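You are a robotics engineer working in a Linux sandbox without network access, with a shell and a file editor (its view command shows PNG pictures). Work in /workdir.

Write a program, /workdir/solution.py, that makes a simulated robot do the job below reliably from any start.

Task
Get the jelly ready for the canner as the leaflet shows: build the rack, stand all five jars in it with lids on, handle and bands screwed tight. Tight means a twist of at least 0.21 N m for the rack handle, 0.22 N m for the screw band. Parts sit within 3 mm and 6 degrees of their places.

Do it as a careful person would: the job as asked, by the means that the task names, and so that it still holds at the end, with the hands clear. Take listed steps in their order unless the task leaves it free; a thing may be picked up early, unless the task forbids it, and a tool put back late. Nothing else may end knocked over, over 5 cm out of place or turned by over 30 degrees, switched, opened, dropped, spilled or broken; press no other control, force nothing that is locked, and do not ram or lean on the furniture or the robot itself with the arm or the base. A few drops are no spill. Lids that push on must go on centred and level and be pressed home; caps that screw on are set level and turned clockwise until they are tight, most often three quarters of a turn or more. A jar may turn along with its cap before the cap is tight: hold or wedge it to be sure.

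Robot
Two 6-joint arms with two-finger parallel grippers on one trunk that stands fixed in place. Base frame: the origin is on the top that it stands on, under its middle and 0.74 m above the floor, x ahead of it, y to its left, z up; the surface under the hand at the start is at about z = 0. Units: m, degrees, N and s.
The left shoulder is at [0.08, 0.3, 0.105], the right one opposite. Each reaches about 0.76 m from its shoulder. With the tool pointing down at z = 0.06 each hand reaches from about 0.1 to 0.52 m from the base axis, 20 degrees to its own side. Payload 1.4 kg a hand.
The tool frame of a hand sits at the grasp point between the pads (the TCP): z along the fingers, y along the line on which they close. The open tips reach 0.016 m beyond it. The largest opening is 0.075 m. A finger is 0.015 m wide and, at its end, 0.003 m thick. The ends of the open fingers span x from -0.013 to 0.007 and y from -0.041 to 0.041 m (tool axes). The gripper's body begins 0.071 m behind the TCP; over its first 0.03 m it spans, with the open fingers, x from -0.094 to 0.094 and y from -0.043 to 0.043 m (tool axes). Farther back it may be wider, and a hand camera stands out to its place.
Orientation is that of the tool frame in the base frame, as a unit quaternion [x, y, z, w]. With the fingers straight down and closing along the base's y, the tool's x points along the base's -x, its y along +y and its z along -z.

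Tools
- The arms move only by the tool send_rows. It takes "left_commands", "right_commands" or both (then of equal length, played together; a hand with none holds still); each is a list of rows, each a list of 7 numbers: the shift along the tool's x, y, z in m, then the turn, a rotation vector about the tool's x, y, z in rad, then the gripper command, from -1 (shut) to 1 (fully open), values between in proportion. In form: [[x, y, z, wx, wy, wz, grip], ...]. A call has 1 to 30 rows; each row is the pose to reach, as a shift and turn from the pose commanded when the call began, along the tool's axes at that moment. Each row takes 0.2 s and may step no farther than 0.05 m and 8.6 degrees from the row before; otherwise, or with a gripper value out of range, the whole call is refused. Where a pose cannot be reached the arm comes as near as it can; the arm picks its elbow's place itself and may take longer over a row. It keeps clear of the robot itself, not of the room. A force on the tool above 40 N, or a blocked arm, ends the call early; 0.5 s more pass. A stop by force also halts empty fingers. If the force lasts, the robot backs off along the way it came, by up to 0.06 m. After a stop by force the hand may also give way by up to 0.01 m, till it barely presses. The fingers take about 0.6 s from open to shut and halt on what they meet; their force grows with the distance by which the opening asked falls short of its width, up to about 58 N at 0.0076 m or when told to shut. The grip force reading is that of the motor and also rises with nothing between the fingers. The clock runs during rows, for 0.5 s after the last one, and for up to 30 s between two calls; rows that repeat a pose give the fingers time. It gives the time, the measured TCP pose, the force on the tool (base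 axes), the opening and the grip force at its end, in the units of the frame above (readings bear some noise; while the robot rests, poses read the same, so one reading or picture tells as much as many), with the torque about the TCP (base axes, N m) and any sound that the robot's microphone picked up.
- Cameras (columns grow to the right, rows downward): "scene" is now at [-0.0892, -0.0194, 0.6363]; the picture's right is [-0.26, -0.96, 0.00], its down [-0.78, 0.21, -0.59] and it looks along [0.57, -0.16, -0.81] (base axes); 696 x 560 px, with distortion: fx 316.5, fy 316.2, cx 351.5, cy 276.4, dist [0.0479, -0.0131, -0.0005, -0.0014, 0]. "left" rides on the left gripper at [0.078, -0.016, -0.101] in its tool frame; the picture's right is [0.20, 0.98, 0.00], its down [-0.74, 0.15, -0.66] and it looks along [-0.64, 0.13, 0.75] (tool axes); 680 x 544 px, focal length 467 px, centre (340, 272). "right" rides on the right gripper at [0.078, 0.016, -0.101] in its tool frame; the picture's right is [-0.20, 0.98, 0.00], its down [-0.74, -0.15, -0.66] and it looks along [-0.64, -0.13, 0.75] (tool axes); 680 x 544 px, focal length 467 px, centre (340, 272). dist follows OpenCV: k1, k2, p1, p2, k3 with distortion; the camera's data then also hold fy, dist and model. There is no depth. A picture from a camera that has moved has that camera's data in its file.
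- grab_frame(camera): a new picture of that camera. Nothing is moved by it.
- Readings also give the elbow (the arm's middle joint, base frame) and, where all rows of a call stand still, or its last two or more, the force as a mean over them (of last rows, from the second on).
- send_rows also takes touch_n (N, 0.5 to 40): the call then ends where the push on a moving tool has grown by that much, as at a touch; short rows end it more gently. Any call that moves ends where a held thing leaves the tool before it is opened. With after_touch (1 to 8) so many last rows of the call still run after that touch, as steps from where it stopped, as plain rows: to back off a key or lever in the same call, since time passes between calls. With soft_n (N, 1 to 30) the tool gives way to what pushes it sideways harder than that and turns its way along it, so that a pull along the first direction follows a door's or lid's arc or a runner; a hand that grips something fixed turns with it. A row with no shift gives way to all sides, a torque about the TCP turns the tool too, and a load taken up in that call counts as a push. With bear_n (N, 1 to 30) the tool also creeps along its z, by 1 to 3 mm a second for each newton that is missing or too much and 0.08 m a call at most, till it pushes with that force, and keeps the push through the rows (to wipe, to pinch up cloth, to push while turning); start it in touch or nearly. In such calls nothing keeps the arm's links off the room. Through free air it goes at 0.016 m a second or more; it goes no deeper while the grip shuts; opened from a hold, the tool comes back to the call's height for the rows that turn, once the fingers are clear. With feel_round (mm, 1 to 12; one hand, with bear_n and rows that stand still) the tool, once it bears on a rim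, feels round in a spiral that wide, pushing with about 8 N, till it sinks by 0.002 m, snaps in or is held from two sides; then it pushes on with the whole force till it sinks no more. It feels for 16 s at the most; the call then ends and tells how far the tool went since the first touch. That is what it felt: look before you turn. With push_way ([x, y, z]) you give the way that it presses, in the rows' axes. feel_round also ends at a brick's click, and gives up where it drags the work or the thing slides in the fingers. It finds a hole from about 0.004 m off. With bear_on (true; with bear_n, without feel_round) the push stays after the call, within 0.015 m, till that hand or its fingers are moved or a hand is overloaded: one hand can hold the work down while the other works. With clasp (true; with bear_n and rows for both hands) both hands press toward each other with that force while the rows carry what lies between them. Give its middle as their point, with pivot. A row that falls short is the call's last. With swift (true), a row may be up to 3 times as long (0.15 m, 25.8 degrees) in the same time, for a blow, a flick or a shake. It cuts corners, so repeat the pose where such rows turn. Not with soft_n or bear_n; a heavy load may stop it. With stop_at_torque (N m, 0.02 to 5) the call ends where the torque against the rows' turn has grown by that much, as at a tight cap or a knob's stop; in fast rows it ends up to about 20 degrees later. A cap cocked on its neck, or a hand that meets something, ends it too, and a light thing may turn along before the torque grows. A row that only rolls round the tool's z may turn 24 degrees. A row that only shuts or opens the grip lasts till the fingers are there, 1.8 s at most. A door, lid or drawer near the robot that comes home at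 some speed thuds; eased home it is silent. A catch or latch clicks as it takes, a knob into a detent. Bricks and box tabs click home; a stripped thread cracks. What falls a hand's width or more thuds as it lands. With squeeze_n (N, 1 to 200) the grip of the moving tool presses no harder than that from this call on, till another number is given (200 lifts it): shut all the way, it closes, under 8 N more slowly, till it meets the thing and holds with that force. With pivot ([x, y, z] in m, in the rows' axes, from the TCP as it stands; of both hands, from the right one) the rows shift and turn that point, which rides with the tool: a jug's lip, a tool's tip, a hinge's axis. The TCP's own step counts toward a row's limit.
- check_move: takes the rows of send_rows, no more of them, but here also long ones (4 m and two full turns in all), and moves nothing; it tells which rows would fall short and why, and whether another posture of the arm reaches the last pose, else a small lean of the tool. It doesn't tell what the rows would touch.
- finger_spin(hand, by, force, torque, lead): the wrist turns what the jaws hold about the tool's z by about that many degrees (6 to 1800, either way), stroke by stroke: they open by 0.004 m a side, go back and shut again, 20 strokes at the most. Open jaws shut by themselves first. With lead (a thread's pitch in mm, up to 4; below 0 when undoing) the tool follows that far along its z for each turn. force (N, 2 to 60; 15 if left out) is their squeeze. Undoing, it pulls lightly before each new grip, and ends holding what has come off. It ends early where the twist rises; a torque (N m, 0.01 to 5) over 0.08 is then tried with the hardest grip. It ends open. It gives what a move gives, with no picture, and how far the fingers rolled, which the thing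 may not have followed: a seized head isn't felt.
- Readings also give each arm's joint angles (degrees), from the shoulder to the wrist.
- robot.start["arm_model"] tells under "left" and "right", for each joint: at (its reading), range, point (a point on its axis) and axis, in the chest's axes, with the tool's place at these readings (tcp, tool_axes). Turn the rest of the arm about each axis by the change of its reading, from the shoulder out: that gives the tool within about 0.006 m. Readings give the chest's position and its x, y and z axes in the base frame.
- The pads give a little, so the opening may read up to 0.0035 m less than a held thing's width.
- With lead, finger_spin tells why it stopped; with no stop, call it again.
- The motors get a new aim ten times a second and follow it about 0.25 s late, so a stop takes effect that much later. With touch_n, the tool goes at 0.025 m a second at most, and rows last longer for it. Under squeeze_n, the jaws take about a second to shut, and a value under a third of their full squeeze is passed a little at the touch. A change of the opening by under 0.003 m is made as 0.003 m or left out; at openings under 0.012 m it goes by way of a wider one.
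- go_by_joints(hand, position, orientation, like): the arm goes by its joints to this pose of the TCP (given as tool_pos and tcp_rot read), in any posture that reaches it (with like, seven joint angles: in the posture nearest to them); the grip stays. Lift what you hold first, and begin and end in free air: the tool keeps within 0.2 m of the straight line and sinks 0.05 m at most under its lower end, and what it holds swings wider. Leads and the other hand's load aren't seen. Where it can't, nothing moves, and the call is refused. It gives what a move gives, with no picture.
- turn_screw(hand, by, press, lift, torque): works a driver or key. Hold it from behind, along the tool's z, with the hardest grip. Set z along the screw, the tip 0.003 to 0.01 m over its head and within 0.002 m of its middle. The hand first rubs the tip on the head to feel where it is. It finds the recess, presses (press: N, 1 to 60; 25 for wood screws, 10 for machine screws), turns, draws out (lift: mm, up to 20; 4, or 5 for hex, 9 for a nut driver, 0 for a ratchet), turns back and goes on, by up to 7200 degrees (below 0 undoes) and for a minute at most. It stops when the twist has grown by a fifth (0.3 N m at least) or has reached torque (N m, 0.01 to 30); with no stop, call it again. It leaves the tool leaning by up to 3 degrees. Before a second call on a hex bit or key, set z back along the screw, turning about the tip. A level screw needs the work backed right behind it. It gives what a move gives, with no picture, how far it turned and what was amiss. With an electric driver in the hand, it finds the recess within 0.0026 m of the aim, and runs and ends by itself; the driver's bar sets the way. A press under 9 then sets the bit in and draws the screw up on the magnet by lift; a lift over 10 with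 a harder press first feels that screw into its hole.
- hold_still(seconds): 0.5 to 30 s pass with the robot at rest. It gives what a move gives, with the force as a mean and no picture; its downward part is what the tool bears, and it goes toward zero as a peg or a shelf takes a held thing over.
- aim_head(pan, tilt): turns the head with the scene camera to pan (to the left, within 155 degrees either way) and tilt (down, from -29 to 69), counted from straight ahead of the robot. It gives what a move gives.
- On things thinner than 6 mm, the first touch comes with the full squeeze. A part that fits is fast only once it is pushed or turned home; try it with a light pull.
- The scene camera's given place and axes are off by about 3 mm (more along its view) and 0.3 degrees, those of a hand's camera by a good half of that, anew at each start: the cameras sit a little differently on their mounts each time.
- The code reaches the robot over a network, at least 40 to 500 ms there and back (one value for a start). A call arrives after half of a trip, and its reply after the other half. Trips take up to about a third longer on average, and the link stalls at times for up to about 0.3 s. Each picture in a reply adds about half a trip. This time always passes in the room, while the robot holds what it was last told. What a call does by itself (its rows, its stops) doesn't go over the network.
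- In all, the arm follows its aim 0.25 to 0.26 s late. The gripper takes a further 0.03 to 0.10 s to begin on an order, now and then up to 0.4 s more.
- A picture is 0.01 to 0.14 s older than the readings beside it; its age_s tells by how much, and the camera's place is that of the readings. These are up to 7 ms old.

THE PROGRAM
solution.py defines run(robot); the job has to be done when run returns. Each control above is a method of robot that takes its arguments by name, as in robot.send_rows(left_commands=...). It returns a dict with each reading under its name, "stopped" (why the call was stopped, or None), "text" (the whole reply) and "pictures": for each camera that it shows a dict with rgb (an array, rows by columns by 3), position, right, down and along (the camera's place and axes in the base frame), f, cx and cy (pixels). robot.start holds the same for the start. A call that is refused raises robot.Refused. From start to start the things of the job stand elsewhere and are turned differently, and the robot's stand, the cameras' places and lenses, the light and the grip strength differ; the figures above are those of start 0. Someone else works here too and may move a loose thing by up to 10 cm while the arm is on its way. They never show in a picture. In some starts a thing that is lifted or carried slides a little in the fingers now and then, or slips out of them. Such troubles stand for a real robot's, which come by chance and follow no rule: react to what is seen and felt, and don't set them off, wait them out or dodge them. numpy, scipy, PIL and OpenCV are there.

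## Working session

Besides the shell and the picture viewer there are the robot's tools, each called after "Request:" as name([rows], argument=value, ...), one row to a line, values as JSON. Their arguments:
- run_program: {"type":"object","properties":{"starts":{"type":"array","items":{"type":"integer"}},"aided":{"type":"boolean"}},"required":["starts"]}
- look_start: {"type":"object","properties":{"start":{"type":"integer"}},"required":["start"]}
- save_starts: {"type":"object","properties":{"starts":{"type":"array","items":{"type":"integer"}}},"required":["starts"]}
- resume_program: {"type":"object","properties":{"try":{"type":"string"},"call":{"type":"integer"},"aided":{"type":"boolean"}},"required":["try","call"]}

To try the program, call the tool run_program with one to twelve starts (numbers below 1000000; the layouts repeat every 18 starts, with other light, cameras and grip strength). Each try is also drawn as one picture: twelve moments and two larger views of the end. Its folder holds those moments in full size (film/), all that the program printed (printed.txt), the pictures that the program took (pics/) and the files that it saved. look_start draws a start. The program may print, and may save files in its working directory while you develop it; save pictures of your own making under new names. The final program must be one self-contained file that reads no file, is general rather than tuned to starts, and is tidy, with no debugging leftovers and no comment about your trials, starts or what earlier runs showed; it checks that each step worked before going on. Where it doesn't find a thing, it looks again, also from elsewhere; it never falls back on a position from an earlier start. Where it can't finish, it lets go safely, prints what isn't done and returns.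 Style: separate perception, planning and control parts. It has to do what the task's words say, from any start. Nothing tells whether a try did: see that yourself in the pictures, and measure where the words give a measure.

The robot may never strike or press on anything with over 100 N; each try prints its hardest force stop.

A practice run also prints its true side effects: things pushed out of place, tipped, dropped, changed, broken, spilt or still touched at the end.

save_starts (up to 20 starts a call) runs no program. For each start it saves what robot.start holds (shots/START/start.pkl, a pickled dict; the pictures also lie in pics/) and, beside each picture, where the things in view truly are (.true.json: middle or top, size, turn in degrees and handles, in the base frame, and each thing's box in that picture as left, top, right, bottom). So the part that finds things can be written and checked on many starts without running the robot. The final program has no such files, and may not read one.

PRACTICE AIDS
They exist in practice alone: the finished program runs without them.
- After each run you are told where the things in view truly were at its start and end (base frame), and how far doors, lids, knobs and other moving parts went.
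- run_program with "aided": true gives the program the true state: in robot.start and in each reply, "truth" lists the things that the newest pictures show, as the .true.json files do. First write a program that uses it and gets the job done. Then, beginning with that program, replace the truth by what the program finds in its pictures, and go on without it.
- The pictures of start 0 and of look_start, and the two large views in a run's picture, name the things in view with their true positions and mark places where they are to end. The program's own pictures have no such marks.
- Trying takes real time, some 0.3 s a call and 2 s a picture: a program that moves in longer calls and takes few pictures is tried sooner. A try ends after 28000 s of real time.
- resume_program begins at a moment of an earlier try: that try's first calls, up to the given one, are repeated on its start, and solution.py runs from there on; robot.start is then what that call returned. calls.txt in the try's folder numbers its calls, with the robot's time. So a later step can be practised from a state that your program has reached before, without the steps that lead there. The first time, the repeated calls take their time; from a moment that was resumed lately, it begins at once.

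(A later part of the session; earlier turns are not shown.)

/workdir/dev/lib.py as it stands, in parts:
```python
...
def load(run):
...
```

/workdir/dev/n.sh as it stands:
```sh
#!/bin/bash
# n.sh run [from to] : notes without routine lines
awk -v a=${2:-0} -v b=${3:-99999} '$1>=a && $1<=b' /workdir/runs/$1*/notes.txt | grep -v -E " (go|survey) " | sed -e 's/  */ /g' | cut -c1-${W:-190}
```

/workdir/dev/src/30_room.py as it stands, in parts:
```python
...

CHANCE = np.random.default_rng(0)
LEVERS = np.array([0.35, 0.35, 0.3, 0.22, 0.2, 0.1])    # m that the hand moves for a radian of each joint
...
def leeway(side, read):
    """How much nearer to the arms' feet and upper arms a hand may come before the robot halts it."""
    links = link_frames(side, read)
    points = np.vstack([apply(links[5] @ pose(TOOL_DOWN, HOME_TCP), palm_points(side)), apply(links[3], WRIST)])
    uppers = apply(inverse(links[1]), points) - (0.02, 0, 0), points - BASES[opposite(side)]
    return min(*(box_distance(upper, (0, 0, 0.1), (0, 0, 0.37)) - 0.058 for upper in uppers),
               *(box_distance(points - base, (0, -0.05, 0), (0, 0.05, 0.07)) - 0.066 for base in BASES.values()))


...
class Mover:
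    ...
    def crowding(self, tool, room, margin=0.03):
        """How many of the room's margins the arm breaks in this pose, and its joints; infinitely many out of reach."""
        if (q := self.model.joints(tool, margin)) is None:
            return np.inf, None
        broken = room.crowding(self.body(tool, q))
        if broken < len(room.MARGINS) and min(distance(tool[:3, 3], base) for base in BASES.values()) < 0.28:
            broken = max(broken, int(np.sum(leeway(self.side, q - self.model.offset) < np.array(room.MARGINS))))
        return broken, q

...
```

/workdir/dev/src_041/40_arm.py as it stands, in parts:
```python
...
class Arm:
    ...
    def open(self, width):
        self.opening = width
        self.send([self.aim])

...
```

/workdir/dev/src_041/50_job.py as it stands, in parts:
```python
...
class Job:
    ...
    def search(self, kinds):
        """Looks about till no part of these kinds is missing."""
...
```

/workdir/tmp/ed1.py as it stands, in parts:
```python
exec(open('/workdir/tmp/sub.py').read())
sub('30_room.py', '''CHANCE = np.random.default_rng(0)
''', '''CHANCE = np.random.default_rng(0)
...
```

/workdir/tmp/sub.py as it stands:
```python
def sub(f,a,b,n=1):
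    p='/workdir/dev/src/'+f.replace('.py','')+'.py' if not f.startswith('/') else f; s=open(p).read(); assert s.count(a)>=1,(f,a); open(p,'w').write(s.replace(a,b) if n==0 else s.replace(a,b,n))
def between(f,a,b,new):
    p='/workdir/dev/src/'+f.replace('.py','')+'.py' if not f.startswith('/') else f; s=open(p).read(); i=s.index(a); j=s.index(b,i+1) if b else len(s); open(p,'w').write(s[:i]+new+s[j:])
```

```bash
cd /workdir; python3 - <<'EOF'
exec(open('/workdir/tmp/sub.py').read())
sub('30_room.py','''    """How much nearer to the arms' feet and upper arms a hand may come before the robot halts it."""''','''    """How much nearer to the arms' feet and upper arms a hand could at best come before the robot halts it."""''')
sub('30_room.py','- 0.058 for upper','- 0.045 for upper')
sub('30_room.py','- 0.066 for base','- 0.052 for base')
sub('30_room.py',"< np.array(room.MARGINS))))","< LEEWAYS)))")
sub('30_room.py',"CHANCE = np","LEEWAYS = np.array([0.025, 0.018, 0.011, 0])    # that count like the margins of a room\nCHANCE = np")
EOF
python3 - <<'EOF'
import glob,re
for d in sorted(glob.glob('/workdir/runs/041*')):
    L=open(d+'/notes.txt').read().split('\n'); r=[]; zs=[]
    for i,l in enumerate(L):
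        if ' aim ' in l and ' lid ' in L[i-1] and ' racked ' in L[i+1]:
            f=float(re.search(r'fit=([\d.]+)',L[i+1])[1])
            if f<0.55: r.append('p%s:%.2f'%(re.search(r' p(\d+)',l)[1],f))
        if 'RUN DOWN' in l: zs.append(re.search(r'now=([\d.]+)',l)[1])
    print(d[-3:],r,zs)
EOF
W=170 dev/n.sh 041_start103 1590 1680; W=170 dev/n.sh 041_start105 940 1030
```

```text
100 [] []
101 [] []
102 [] ['59.69', '59.53', '60.83', '59.08', '59.92']
103 [] []
104 [] ['58.76', '59.99', '60.92', '58.20', '58.98']
105 [] ['58.70']
106 [] ['59.85', '57.66', '58.81', '58.83', '58.13']
107 [] ['59.45', '60.20', '59.22', '59.46', '58.65']
108 [] ['59.83', '59.06', '58.84', '59.05', '58.74']
109 ['p254:0.44', 'p260:0.39'] ['58.03', '59.57', '59.10', '58.61']
110 [] ['59.35', '58.54', '58.85', '60.54', '58.93']
111 [] []
 1590 #763 p169 shut width=47.80 miss=(-0.7 0.5 -1.2|-0.3 -0.1 0.4) moved=(0.1 -0.2 -1.6|-0.2 0.2 -0.1)
 1594 #764 p169 stroke deg=75.00 z=62.21 twist=0.11 force=[0.8 0.9 6.5] T[ban -151,+84 z0 y-145 t0] T[pla +45,-49 z0 y-100 t0]
 1599 #768 p170 racked fit=0.72 moved=(-0.1 -0.7 -0.7|0.1 -0.0 -0.0)
 1602 #770 p170 shut width=48.90 miss=(0.0 0.4 -1.2|-0.3 0.1 0.4) moved=(-0.1 0.2 -0.9|-0.1 0.1 -0.0)
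 1606 #771 p170 stroke deg=75.00 z=61.52 twist=0.09 force=[-1.4 -0.8 4.6] T[ban -151,+85 z0 y-145 t0] T[pla +45,-48 z0 y-100 t0]
 1611 #775 p171 racked fit=0.71 moved=(0.5 0.5 -0.6|0.1 0.0 0.0)
 1616 #778 p171 shut width=48.40 miss=(-0.9 -1.0 -0.9|-0.1 0.0 -0.1) moved=(0.2 0.1 0.0|0.0 0.0 -0.1)
 1618 #780 p172 in hand band fit=0.72 moved=(-1.3 -0.1 0.6|0.5 -0.4 0.1)
 1618 #780 p172 hangs fits=[0.43 0.42] T[jel -4,-1 z17 y29 t2]
 1618 #780 p172 SETBACK the band hasn't caught its thread run_down:2569 < attempt:2662
 1632 #784 p172 ASTRAY by=[0.8 -3.3 -2.7 0.1 -6.2 1.2]
 1634 #787 p173 in hand band fit=0.72 moved=(-0.8 -0.0 -0.5|-0.6 -0.5 -0.1)
 1643 #789 p173 set down (382,-308,48.1 t9) T[ban -209,+351 z0 y-145 t0]
 1654 #795 p174 HOP band right grip0 lean-0 from (249,-340,8.0 t0) to 2 (298,-64,62.0 t0) cost 0.1 q[-12 -3 41 -38 0 -2]
 1662 #797 p175 locate band fit=0.79 (247,-339,8.1 t0) moved=(-1.8 1.5 0.1|-0.2 -0.1 0.0) T[ban -101,+359 z0 y-145 t0]
 1664 #799 p176 locate band fit=0.78 (248,-339,8.2 t1) moved=(0.1 0.0 0.1|-0.2 -0.6 0.0) T[ban -101,+359 z0 y-145 t0]
 1670 #802 p176 shut width=48.60 miss=(-1.3 -1.3 2.2|-0.2 -0.2 -0.1) moved=(-0.7 0.3 -0.9|-0.0 -0.0 -0.0)
 1680 #807 p177 in hand band fit=0.79 moved=(0.3 0.1 0.1|0.2 -0.7 0.0)
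 1680 #807 p177 racked fit=0.30 moved=(0.8 2.6 0.6|0.1 0.1 -0.0)
 942 #580 p119 shut width=49.00 miss=(-0.9 -0.0 -1.1|0.0 -0.1 0.0) moved=(1.4 0.6 0.0|0.2 -0.2 -0.1)
 945 #581 p119 stroke deg=75.00 z=60.97 twist=0.03 force=[0.2 -4.3 8.2] T[ban +1,-2 z58 y160 t1] T[pla +68,+11 z0 y-113 t0]
 949 #585 p120 racked fit=0.67 moved=(-0.2 -0.3 -0.9|0.2 -0.1 -0.0)
 952 #587 p120 shut width=47.80 miss=(-0.3 -0.5 -0.6|0.2 0.1 0.1) moved=(0.8 -0.2 0.1|-0.0 -0.3 -0.3)
 955 #588 p120 stroke deg=75.00 z=60.02 twist=0.09 force=[1.1 -3.4 9.1] T[ban +2,-2 z58 y85 t0] T[pla +68,+11 z0 y-114 t0]
 960 #592 p121 racked fit=0.63 moved=(-0.2 -0.1 -0.7|0.3 -0.0 0.0)
 963 #594 p121 shut width=49.20 miss=(-0.1 0.2 -0.0|0.2 -0.2 -0.2) moved=(0.6 0.1 -0.8|-0.0 -0.1 0.1)
 965 #596 p122 in hand band fit=0.58 moved=(-0.1 -0.1 -0.2|-0.2 1.0 -0.0)
 965 #596 p122 in hand band fit=0.58 moved=(-0.1 -0.1 -0.2|-0.2 1.0 -0.0)
 965 #596 p122 hangs fits=[0.48 0.43] T[jel +2,-3 z17 y174 t2]
 965 #596 p122 SETBACK the band hasn't caught its thread run_down:2569 < attempt:2662
 969 #598 p122 ASTRAY by=[0.7 0.5 0.4 -1.6 -5.2 0.9]
 974 #601 p122 ASTRAY by=[0.1 -2.7 -2.4 2.0 -1.9 1.2]
 976 #604 p123 in hand band fit=0.62 moved=(-0.4 0.0 -5.8|0.3 7.9 0.0)
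 984 #606 p123 stopped stopped in row 25 (left hand): the force on the tool passed its limit at 42 N (the readings are from after the stop); the commanded pose is now the
 985 #608 p123 SETBACK the left arm was stopped: stopped in row 25 (left hand): the force on the tool passed its limit at 42 N (the readings are from after the stop); the
 988 #610 p123 ASTRAY by=[-0.1 -2.1 -2.3 2.6 -0.3 0.1]
 991 #613 p124 in hand band fit=0.61 moved=(0.5 0.0 -1.0|-0.4 7.6 0.0)
 998 #615 p124 stopped stopped in row 26 (left hand): the force on the tool passed its limit at 44 N (the readings are from after the stop); the commanded pose is now the
 1000 #617 p124 SETBACK the left arm was stopped: stopped in row 26 (left hand): the force on the tool passed its limit at 44 N (the readings are from after the stop); th
 1004 #619 p124 ASTRAY by=[0.2 -2.2 -1.6 8.0 -0.2 0.4]
 1006 #622 p125 in hand band fit=0.63 moved=(0.2 -0.0 0.0|-0.1 0.6 0.0)
 1014 #624 p125 set down (154,8,46.1 t5) T[ban -2,+18 z52 y125 t0]
```

```bash
cd /workdir; cat > tmp/ld.py <<'EOF'
exec(open('/workdir/dev/lib.py').read())
import re
for d in sorted(glob.glob('/workdir/runs/041*')):
    if not os.path.exists(d+'/log.pkl'): continue
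    log,P=load(d.split('/')[-1]); L=open(d+'/notes.txt').read().split('\n'); row=[]; cur=None
    for i,l in enumerate(L):
        if 'HOP lid' in l: cur=dict(lean=re.search(r'lean(-?\d+)',l)[1], side=l.split('HOP lid ')[1][0])
        elif 'HOP' in l: cur=None
        if cur is None: continue
        if ' shut ' in l:
            cur['miss']=float(re.search(r'miss=\(\S+ \S+ (\S+)\|',l)[1]); cur['mv']=float(re.search(r'moved=\(\S+ \S+ (\S+)\|',l)[1])
        if ' lowered ' in l and 'mv' in cur:
            n=int(re.search(r' p(\d+)',l)[1])
            if n>=len(P): continue
            e=P[n]; c=e['state'][e['cam']]['cargo'][1]
            row.append('%s%s miss%.1f mv%.1f dep%.1f x%.1f sunk%s'%(cur['side'],cur['lean'],cur['miss'],cur['mv'],c[2,3]*1e3,c[0,3]*1e3,re.search(r'sunk=(\S+)',l)[1][:4]))
    print(d[-3:],' | '.join(row))
EOF
python3 tmp/ld.py; grep -n "FINGER_LEVELS" -A6 dev/src/22_hand.py | head -30
```

```text
100 r-0 miss2.7 mv-0.2 dep15.2 x-0.1 sunk2.78 | r10 miss-0.1 mv-4.2 dep8.4 x-0.3 sunk-5.6 | r-10 miss-2.6 mv-0.1 dep10.3 x2.1 sunk2.02 | l-20 miss-0.4 mv-1.8 dep9.8 x-0.9 sunk-6.8 | l-20 miss-0.4 mv-1.8 dep10.1 x-1.1 sunk-6.4 | r30 miss1.5 mv-2.5 dep12.6 x-1.8 sunk2.94
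101 
102 l-0 miss-1.1 mv-0.3 dep11.3 x0.5 sunk-2.2 | l-0 miss0.7 mv-2.0 dep11.4 x-0.2 sunk-2.4 | l10 miss-0.4 mv-2.2 dep10.2 x-1.0 sunk-3.7 | l-0 miss-0.9 mv-1.8 dep9.9 x0.1 sunk-3.4 | l-10 miss-0.4 mv-1.2 dep10.7 x-1.8 sunk-3.1
103 r10 miss-1.2 mv0.5 dep11.3 x3.6 sunk3.04 | l-10 miss-0.8 mv-2.6 dep9.3 x0.3 sunk-0.0 | r20 miss-0.3 mv1.4 dep13.2 x1.3 sunk3.69 | r40 miss1.1 mv0.6 dep12.0 x3.8 sunk3.99 | r10 miss1.0 mv-4.2 dep9.1 x-0.5 sunk-4.7 | r-10 miss-0.1 mv-3.1 dep8.4 x1.9 sunk-4.5
104 r10 miss1.1 mv-2.0 dep11.5 x-0.8 sunk2.96 | r-10 miss-1.8 mv-1.3 dep9.8 x1.5 sunk2.87 | l-10 miss-0.5 mv-0.3 dep11.9 x-0.2 sunk2.21 | l-20 miss0.1 mv-0.7 dep12.2 x0.0 sunk2.02 | r10 miss1.4 mv-0.2 dep15.0 x2.4 sunk1.28 | r-0 miss-1.4 mv-0.0 dep11.2 x-0.3 sunk-1.6
105 l-0 miss-0.0 mv-3.2 dep9.2 x1.6 sunk-4.2 | l-0 miss-0.4 mv-0.6 dep11.7 x0.9 sunk3.04 | l10 miss-1.2 mv-2.1 dep9.4 x-1.2 sunk2.46 | l-10 miss-1.1 mv-1.7 dep9.4 x-2.1 sunk-6.3 | l10 miss-0.8 mv-2.5 dep9.5 x-0.7 sunk-4.0 | l-0 miss-0.2 mv-0.8 dep11.5 x-1.6 sunk-3.0
106 l-0 miss-1.1 mv-0.3 dep11.6 x-0.3 sunk-1.1 | l-0 miss1.3 mv-1.0 dep13.0 x-0.7 sunk-0.4 | l-0 miss1.1 mv-2.2 dep11.1 x-0.7 sunk-2.1 | l-10 miss0.5 mv-3.0 dep9.5 x-1.4 sunk-4.5 | l30 miss-2.1 mv0.7 dep12.2 x-0.1 sunk-1.9 | l-0 miss-0.9 mv-1.6 dep9.8 x-0.3 sunk-3.2
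107 r10 miss-0.9 mv-2.4 dep9.6 x-1.3 sunk-2.7 | r-10 miss-0.2 mv-2.5 dep10.1 x0.6 sunk3.78 | r20 miss-1.1 mv0.2 dep12.1 x-1.2 sunk3.77 | r40 miss-0.1 mv1.2 dep11.8 x2.9 sunk-1.9 | r10 miss-1.5 mv-2.5 dep9.0 x-2.7 sunk-0.1
108 r-0 miss0.7 mv-2.8 dep10.5 x1.8 sunk3.83 | r10 miss1.5 mv-0.8 dep13.5 x-1.1 sunk0.52 | r-10 miss0.9 mv-3.2 dep10.1 x0.6 sunk-3.3 | l-10 miss1.0 mv-1.8 dep12.0 x0.7 sunk3.19 | l-20 miss0.4 mv-1.9 dep10.9 x-0.9 sunk-5.9
109 l-0 miss0.4 mv-3.8 dep9.3 x-0.5 sunk-3.4 | l-0 miss0.2 mv-2.4 dep10.5 x-0.0 sunk-3.1 | l10 miss-0.6 mv-1.7 dep10.4 x-0.3 sunk-4.9 | l10 miss-0.5 mv-3.9 dep8.2 x-0.2 sunk-6.8 | l10 miss-0.5 mv-3.9 dep7.7 x-0.3 sunk-7.2 | l10 miss-0.5 mv-3.9 dep7.6 x-0.3 sunk-6.2 | l-10 miss-1.0 mv1.0 dep12.7 x-0.3 sunk-2.1 | l10 miss-0.8 mv-1.7 dep10.5 x-1.4 sunk3.64
110 r10 miss1.4 mv-3.6 dep10.5 x-0.2 sunk-4.4 | l-10 miss0.2 mv-1.4 dep11.5 x-0.1 sunk2.61 | r20 miss1.5 mv-1.3 dep13.0 x-0.3 sunk3.03 | r40 miss0.2 mv1.6 dep12.6 x2.9 sunk-2.3 | r10 miss-0.3 mv-0.7 dep11.7 x-0.3 sunk-2.1
111 
8:FINGER_LEVELS = np.array([(15.5, -5.5, 5.7, 2.6), (1.5, -18, 6, 6.5), (-12, -30, 6.3, 10.5), (-33, -50, 7, 17),
9-                          (-45, -68, 7, 21), (-50, -91, 7, 23), (-66, -91, 7, 23)]) / 1000    # z, x from, x to, thickness
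10-PALM = np.array([(x, y, z) for x in (-94, 6) for y in (-43, 43) for z in (-62, -86)]) / 1000
11-
12-
13-def finger_slices(width):
14-    """For each finger, its cross sections from tip to root as four corners each."""
--
16:                      for z, low, high, thick in FINGER_LEVELS] for sign in (-1, 1)])
17-
18-
19-def hide_hand(view, tool, width):
20-    for finger in finger_slices(width):
21-        for piece in zip(finger, finger[1:]):
22-            view.hide(apply(tool, np.vstack(piece)))
```

```bash
cd /workdir; W=150 dev/n.sh 041_start101 150 420 | grep -v " go " | head -60; cat tmp/v2.py
```

```text
 150 #64 p24 trim n=3 miss=[-0.38 0.17]
 153 #65 p24 lowered sunk=8.84 off=[-0.50 -0.96] T[spa +0,-1 z43 y-149 t2]
 157 #67 p24 slid above=1.01
 160 #71 p25 plate n=43 moved=(-0.1 -1.1 -0.0|0.1 0.1 -0.3)
 160 #71 p25 racked fit=0.70 moved=(-0.5 0.0 -0.1|0.0 0.1 0.0)
 160 #71 p25 SEATED spacer place=0 off=(-0.2 0.5 -0.1|0.1 0.0 0.0) T[spa -1,-0 z6 y-147 t0] T[pla +0,-0 z0 y-94 t0]
 160 #72 p26 HOP divider right grip0 lean-0 from (352,-445,8.0 t0) to 0 (347,-164,32.0 t0) cost 0.7 q[-28 24 7 -31 0 10]
 167 #75 p27 locate divider fit=0.80 (350,-443,9.6 t0) moved=(-2.1 1.4 1.6|-0.1 -0.1 -0.8) T[div +6,-2 z8 y-93 t0]
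 168 #77 p28 locate divider fit=0.77 (351,-443,9.4 t0) moved=(0.7 0.0 -0.2|-0.0 -0.3 0.0) T[div +5,-2 z8 y-93 t0]
 172 #79 p28 shut width=25.10 miss=(-0.6 0.7 -0.1|0.1 0.1 0.1) moved=(-0.4 0.8 -1.1|0.2 0.2 0.0)
 179 #83 p29 in hand divider fit=0.23 moved=(1.5 0.4 1.9|-0.4 1.7 0.1)
 179 #83 p29 in hand divider fit=0.25 moved=(-4.5 0.3 2.2|-0.8 -17.2 -0.1)
 181 #85 p30 in hand divider fit=0.24 moved=(0.6 0.3 1.2|-0.3 -4.9 0.1)
 181 #85 p30 in hand divider fit=0.22 moved=(0.8 0.6 11.6|0.0 -8.3 -0.1)
 182 #87 p31 in hand divider fit=0.24 moved=(0.5 0.1 1.4|-0.3 -5.0 0.2)
 182 #87 p31 in hand divider fit=0.25 moved=(0.8 0.9 11.2|-0.4 -8.7 -0.5)
 184 #89 p32 in hand divider fit=0.25 moved=(2.7 0.4 1.1|-0.7 4.2 -0.5)
 184 #89 p32 in hand divider fit=0.23 moved=(-0.2 0.2 1.6|-0.3 -8.8 -0.3)
 186 #91 p33 in hand divider fit=0.25 moved=(2.5 0.2 0.1|0.5 -1.4 -0.6)
 186 #91 p33 in hand divider fit=0.24 moved=(2.4 0.9 9.4|-0.5 -7.6 -0.1)
 186 #91 p33 SETBACK the divider or its place doesn't show aim_at:2214 < offer:2276 < put_in:2298 < install:2497 < attempt:2662
 192 #94 p34 in hand divider fit=0.23 moved=(0.6 0.4 1.7|-0.8 -4.4 0.2)
 192 #94 p34 in hand divider fit=0.20 moved=(0.3 0.3 11.4|-0.3 -11.0 -0.1)
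 197 #96 p34 set down (367,-461,9.3 t0) T[div +2,+0 z8 y-104 t0]
 207 #102 p35 HOP divider right grip0 lean10 from (370,-463,8.0 t0) to 0 (347,-164,32.0 t0) cost 0.8 q[-28 20 12 -42 1 8]
 213 #104 p36 locate divider fit=0.31 (367,-460,8.0 t1) moved=(-2.9 3.1 -0.0|0.5 -0.2 1.3) T[div +5,-3 z8 y-104 t0]
 213 #104 p36 SETBACK the divider is not where it was take:2114 < install:2492 < attempt:2662
 228 #110 p38 plate n=39 moved=(0.6 0.5 -0.1|-0.1 -0.0 0.2)
 249 #119 p42 HOP divider right grip0 lean-10 from (307,-550,8.0 t0) to 0 (347,-163,32.0 t0) cost 0.9 q[-40 38 -12 -17 4 -24]
 254 #121 p43 locate divider fit=0.24 (305,-550,8.7 t1) moved=(-1.2 -0.5 0.7|0.7 0.4 -0.3) T[div +67,+87 z8 y-104 t0]
 254 #121 p43 SETBACK the divider is not where it was take:2114 < install:2492 < attempt:2662
exec(open('/workdir/dev/lib.py').read())
ims=[]
for a in sys.argv[2:]:
    r,n=a.split(':'); log,P=load(f'{sys.argv[1]}_start{r}'); im=cv2.resize(picture(P[int(n)])['rgb'],(476,381),interpolation=cv2.INTER_AREA); cv2.putText(im,a,(5,20),0,.7,(255,255,0),2); ims.append(im)
grid(ims,3 if len(ims)!=4 else 2,'o')
```

```bash
cd /workdir; cat dev/src/21_fit.py
```

```text
# ---------------------------------------------------------------------------
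# Perception: fitting a part's outline to a picture
# ---------------------------------------------------------------------------

EDGE_LEVEL = 0.12    # change of tone over two pixels that counts as half an edge


def ring(count):
    """Outward directions and tangents round a level circle."""
    angles = (np.arange(count) + 0.5) * 2 * np.pi / count
    out = np.c_[np.cos(angles), np.sin(angles), np.zeros(count)]
    return out, np.cross(UP, out)


def along_line(a, b, count):
    a, b = np.asarray(a, float), np.asarray(b, float)
    return a + (np.arange(count)[:, None] + 0.5) / count * (b - a), np.tile(unit(b - a), (count, 1))


class Lines:
    """A shape whose outline is the same straight edges from every side: (from, to, number of points)."""

    middle = np.zeros(3)

    def __init__(self, edges):
        self.traced = tuple(map(np.vstack, zip(*(along_line(*edge) for edge in edges))))

    def outline(self, eye):
        return self.traced


class Turned:
    """A part that is round about its z, with its origin in its foot. Sizes are (radius, height) in mm."""

    def __init__(self, solid, rims, walls=()):
        self.rims = np.reshape(rims, (-1, 2)) / 1000
        self.walls = np.reshape(walls, (-1, 2, 2)) / 1000
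        self.middle = np.mean(solid, 0) * (0, 0.001) @ [[0, 0, 0], UP]
        section = np.zeros((520, 160), np.uint8)
        both_halves = [(20 + 4 * (r if r > 0 else -5), 20 + 4 * z) for r, z in solid]
        cv2.fillPoly(section, [np.round(both_halves).astype(np.int32)], 1)
        self.section = cv2.erode(section, np.ones((3, 3), np.uint8))

    def contains(self, points):
        column = np.minimum(20.5 + 4000 * np.hypot(points[..., 0], points[..., 1]), 159).astype(int)
        return self.section[np.clip(20.5 + 4000 * points[..., 2], 0, 519).astype(int), column]

    def blocks(self, points, eye):
        """Whether the part itself stands between these points and the eye."""
        way = (eye - points) / np.linalg.norm(eye - points, axis=1, keepdims=True)
        return self.contains(points[:, None] + way[:, None] * np.geomspace(0.0008, 0.12, 60)[:, None]).any(1)

    def edges(self, eye):
        pieces = []
        for radius, height in self.rims:
            out, tangent = ring(int(14 + 1500 * radius))
            pieces.append((out * radius + height * UP, tangent))
        for (r0, z0), (r1, z1) in self.walls:
            cosine = (r0 + (r1 - r0) / (z1 - z0) * (eye[2] - z0)) / max(np.hypot(eye[0], eye[1]), 1e-6)
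            for turn in (-1, 1) if abs(cosine) < 1 else ():
                out = heading(bearing(eye) + turn * np.arccos(cosine))
                pieces.append(along_line(out * r0 + z0 * UP, out * r1 + z1 * UP, int(2 + 400 * abs(z1 - z0))))
        return pieces

    def outline(self, eye):
        """Points on the edges that show from the eye, and the edges' directions there."""
        points, tangents = map(np.vstack, zip(*self.edges(eye)))
        shown = ~self.blocks(points, eye)
        return points[shown], tangents[shown]


class Wheel(Turned):
    """A turned part with level rings of round section: wires, or the rounded edges of a knob."""

    def __init__(self, hub, ring_middles, ring_radius, wire_radius):
        super().__init__(*hub)
        self.ring_middles, self.ring_radius, self.wire_radius = ring_middles, ring_radius, wire_radius

    def edges(self, eye):
        pieces = super().edges(eye)
        out, tangent = ring(24)
        for middle in self.ring_middles:
            wire = middle + out * self.ring_radius
            across = np.cross(tangent, eye - wire)
            across *= self.wire_radius / np.linalg.norm(across, axis=1, keepdims=True)
            pieces += [(wire + across, tangent), (wire - across, tangent)]
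        return pieces


class Group:
    """Parts, each a shape and a pose, as one shape. Others may stand in the way without counting to it."""

    middle = np.zeros(3)

    def __init__(self, members, screens=()):
        self.members, self.screens = list(members), list(screens)

    def outline(self, eye):
        pieces = []
        for member in self.members:
            shape, frame = member
            points, tangents = shape.outline(apply(inverse(frame), eye))
            points, tangents = apply(frame, points), tangents @ frame[:3, :3].T
            for other in self.members + self.screens:
                if other is not member and len(points):
                    shown = ~other[0].blocks(apply(inverse(other[1]), points), apply(inverse(other[1]), eye))
                    points, tangents = points[shown], tangents[shown]
            pieces.append((points, tangents))
        return tuple(map(np.vstack, zip(*pieces)))


def trace(view, shape, frame):
    """The outline of a shape where the picture shows it: base-frame points, pixels and pixel normals."""
    points, tangents = shape.outline(apply(inverse(frame), view.eye))
    points, tangents = apply(frame, points), tangents @ frame[:3, :3].T
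    pixels = view.project(points)
    way = view.project(points + 1e-4 * tangents) - pixels
    normals = way[:, ::-1] * (1, -1) / np.maximum(np.linalg.norm(way, axis=1, keepdims=True), 1e-9)
    shown = view.shows(pixels)
    return points[shown], pixels[shown], normals[shown]


def point_weights(view, points, pixels):
    """Lets outline points count for less where they crowd together, as on a rim that is seen edge on."""
    apart = 0.0014 * view.focal / np.linalg.norm(points.mean(0) - view.eye)
    return 1 / cKDTree(pixels).query_ball_point(pixels, apart, return_length=True)


def edge_strength(view, pixels, normals):
    """How plainly an edge runs through each pixel across its normal, from 0 to 1."""
    xx, xy, yy = np.moveaxis(sample(view.slopes(), pixels), -1, 0)
    across = np.abs(xx * normals[..., 0] ** 2 + 2 * xy * normals[..., 0] * normals[..., 1] + yy * normals[..., 1] ** 2)
    plain = np.maximum(np.sqrt(across) - np.sqrt(np.abs(xx + yy - across)), 0)
    return plain / (plain + EDGE_LEVEL)


def nearest_edges(view, pixels, normals, reach):
    """For each pixel, the distance along its normal to the likeliest edge, and that edge's strength."""
    steps = np.arange(-np.ceil(2 * reach) - 1, np.ceil(2 * reach) + 2) / 2
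    line = pixels[:, None] + normals[:, None] * steps[:, None]
    sideways = normals[:, None, ::-1] * (1.3, -1.3)
    strength = sum(edge_strength(view, line + k * sideways, normals[:, None]) for k in (-1, 0, 1)) / 3
    before, peak, after = strength[:, :-2], strength[:, 1:-1], strength[:, 2:]
    merit = np.where((peak > before) & (peak >= after), peak, 0) * np.exp(-(steps[1:-1] / reach) ** 2)
    best = np.arange(len(pixels)), merit.argmax(1)
    bend = np.minimum(before[best] - 2 * peak[best] + after[best], -1e-6)
    distance = steps[1:-1][best[1]] + np.clip(0.25 * (before[best] - after[best]) / bend, -0.25, 0.25)
    return distance, np.where(merit[best] > 0, peak[best], 0)


def best_shifts(view, pixels, normals, weights, reach, count):
    """The shifts of an outline in the picture, within reach, that lay it on most edges."""
    steps = np.arange(-reach, reach + 1, 1.5)
    shifts = np.stack(np.meshgrid(steps, steps), -1).reshape(-1, 2)
    thin = slice(None, None, len(pixels) // 120 + 1)
    score = (edge_strength(view, shifts[:, None] + pixels[thin], normals[thin]) @ weights[thin]).reshape(len(steps), -1)
    score = cv2.GaussianBlur(score.astype(np.float32), (0, 0), 0.8)
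    peaks = np.flatnonzero(score == cv2.dilate(score, np.ones((5, 5), np.uint8)))
    return shifts[peaks[np.argsort(-score.ravel()[peaks])[:count]]]


def settle_outline(view, shape, frame, guess, spread, axes, reaches):
    """Draws the outline onto the nearest edges, held near the guess by the spread of each motion."""
    to_base = np.kron(np.eye(2), axes)
    for reach in reaches:
        points, pixels, normals = trace(view, shape, frame)
        if len(points) < 12:
            break
        distance, strength = nearest_edges(view, pixels, normals, reach)
        strength *= point_weights(view, points, pixels)
        pivot, held = apply(frame, shape.middle), apply(guess, shape.middle)
        slope = np.stack([np.sum((view.project(points + 1e-5 * a) - pixels) * normals, 1) for a in np.eye(3)], 1) * 1e5
        rates = np.c_[slope, np.cross(points - pivot, slope)] @ to_base * spread
        strayed = np.r_[pivot - held, gap(guess, frame)[3:]] @ to_base / spread
        step = np.zeros(6)
        for _ in range(5):
            weight = 0.4 * strength / (1 + ((distance - rates @ step) / (0.3 * reach)) ** 2) ** 2
            step = np.linalg.solve((rates.T * weight) @ rates + np.eye(6), (rates.T * weight) @ distance - strayed)
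        step = to_base @ (step * spread)
        frame = pose(rot(step[3:]), pivot + step[:3]) @ shifted(frame, -pivot)
    return frame


def support(view, shape, frame):
    """How well the picture bears out this pose, from 0 to 1."""
    points, pixels, normals = trace(view, shape, frame)
    if len(pixels) < 12:
        return 0.0
    distance, strength = nearest_edges(view, pixels, normals, 2)
    return float(np.average(np.minimum(strength / 0.4, 1) * np.exp(-(distance / 1.2) ** 2),
                            weights=point_weights(view, points, pixels)))


def fit_outline(view, shape, guesses, spread, search, axes=np.eye(3)):
    """The pose, within `search` m of one of the guesses, that fits the picture best, and its support.

    The first guess is the likeliest one, and wins where another is barely better."""
    best = 0.0, guesses[0], 0.0
    for guess in guesses:
        points, pixels, normals = trace(view, shape, guess)
        if len(points) < 12:
            continue
        middle = apply(guess, shape.middle)
        scale = view.focal / ((middle - view.eye) @ view.frame[:3, 2])
        wide = axes * np.asarray(spread[:3]) ** 2 @ axes.T
        rates = np.stack([view.project(middle + 1e-4 * a) - view.project(middle) for a in np.eye(3)], 1) * 1e4
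        for shift in best_shifts(view, pixels, normals, point_weights(view, points, pixels), min(search * scale, 70), 3):
            start = shifted(guess, wide @ rates.T @ np.linalg.solve(rates @ wide @ rates.T, shift))
            frame = settle_outline(view, shape, start, guess, np.asarray(spread), axes, (5, 4, 3, 2.5, 2, 2))
            fit = support(view, shape, frame)
            best = max(best, (fit + 0.02 * (guess is guesses[0]), frame, fit), key=first)
    return best[1:]
```

```bash
cd /workdir; ls runs/041_start101*/pics | sed -n '25,48p' | tr '\n' ' '; python3 - <<'EOF'
import glob,cv2,numpy as np,os
fs=sorted([f for f in glob.glob('/workdir/runs/041_start101*/pics/*.png') if not os.path.basename(f).startswith('000_')],key=lambda f:int(os.path.basename(f).split('_')[0]))
print(len(fs))
ims=[cv2.resize(cv2.imread(fs[n-1]),(680,544)) for n in (28,30,34,36)]
cv2.imwrite('/workdir/tmp/o.png',np.vstack([np.hstack(ims[:2]),np.hstack(ims[2:])]))
EOF
```

```text
033_right.json 033_right.png 036_right.json 036_right.png 038_right.json 038_right.png 041_right.json 041_right.png 043_right.json 043_right.png 045_right.json 045_right.png 048_scene.json 048_scene.png 050_left.json 050_left.png 054_right.json 054_right.png 055_scene.json 055_scene.png 058_right.json 058_right.png 063_scene.json 063_scene.png 51
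```

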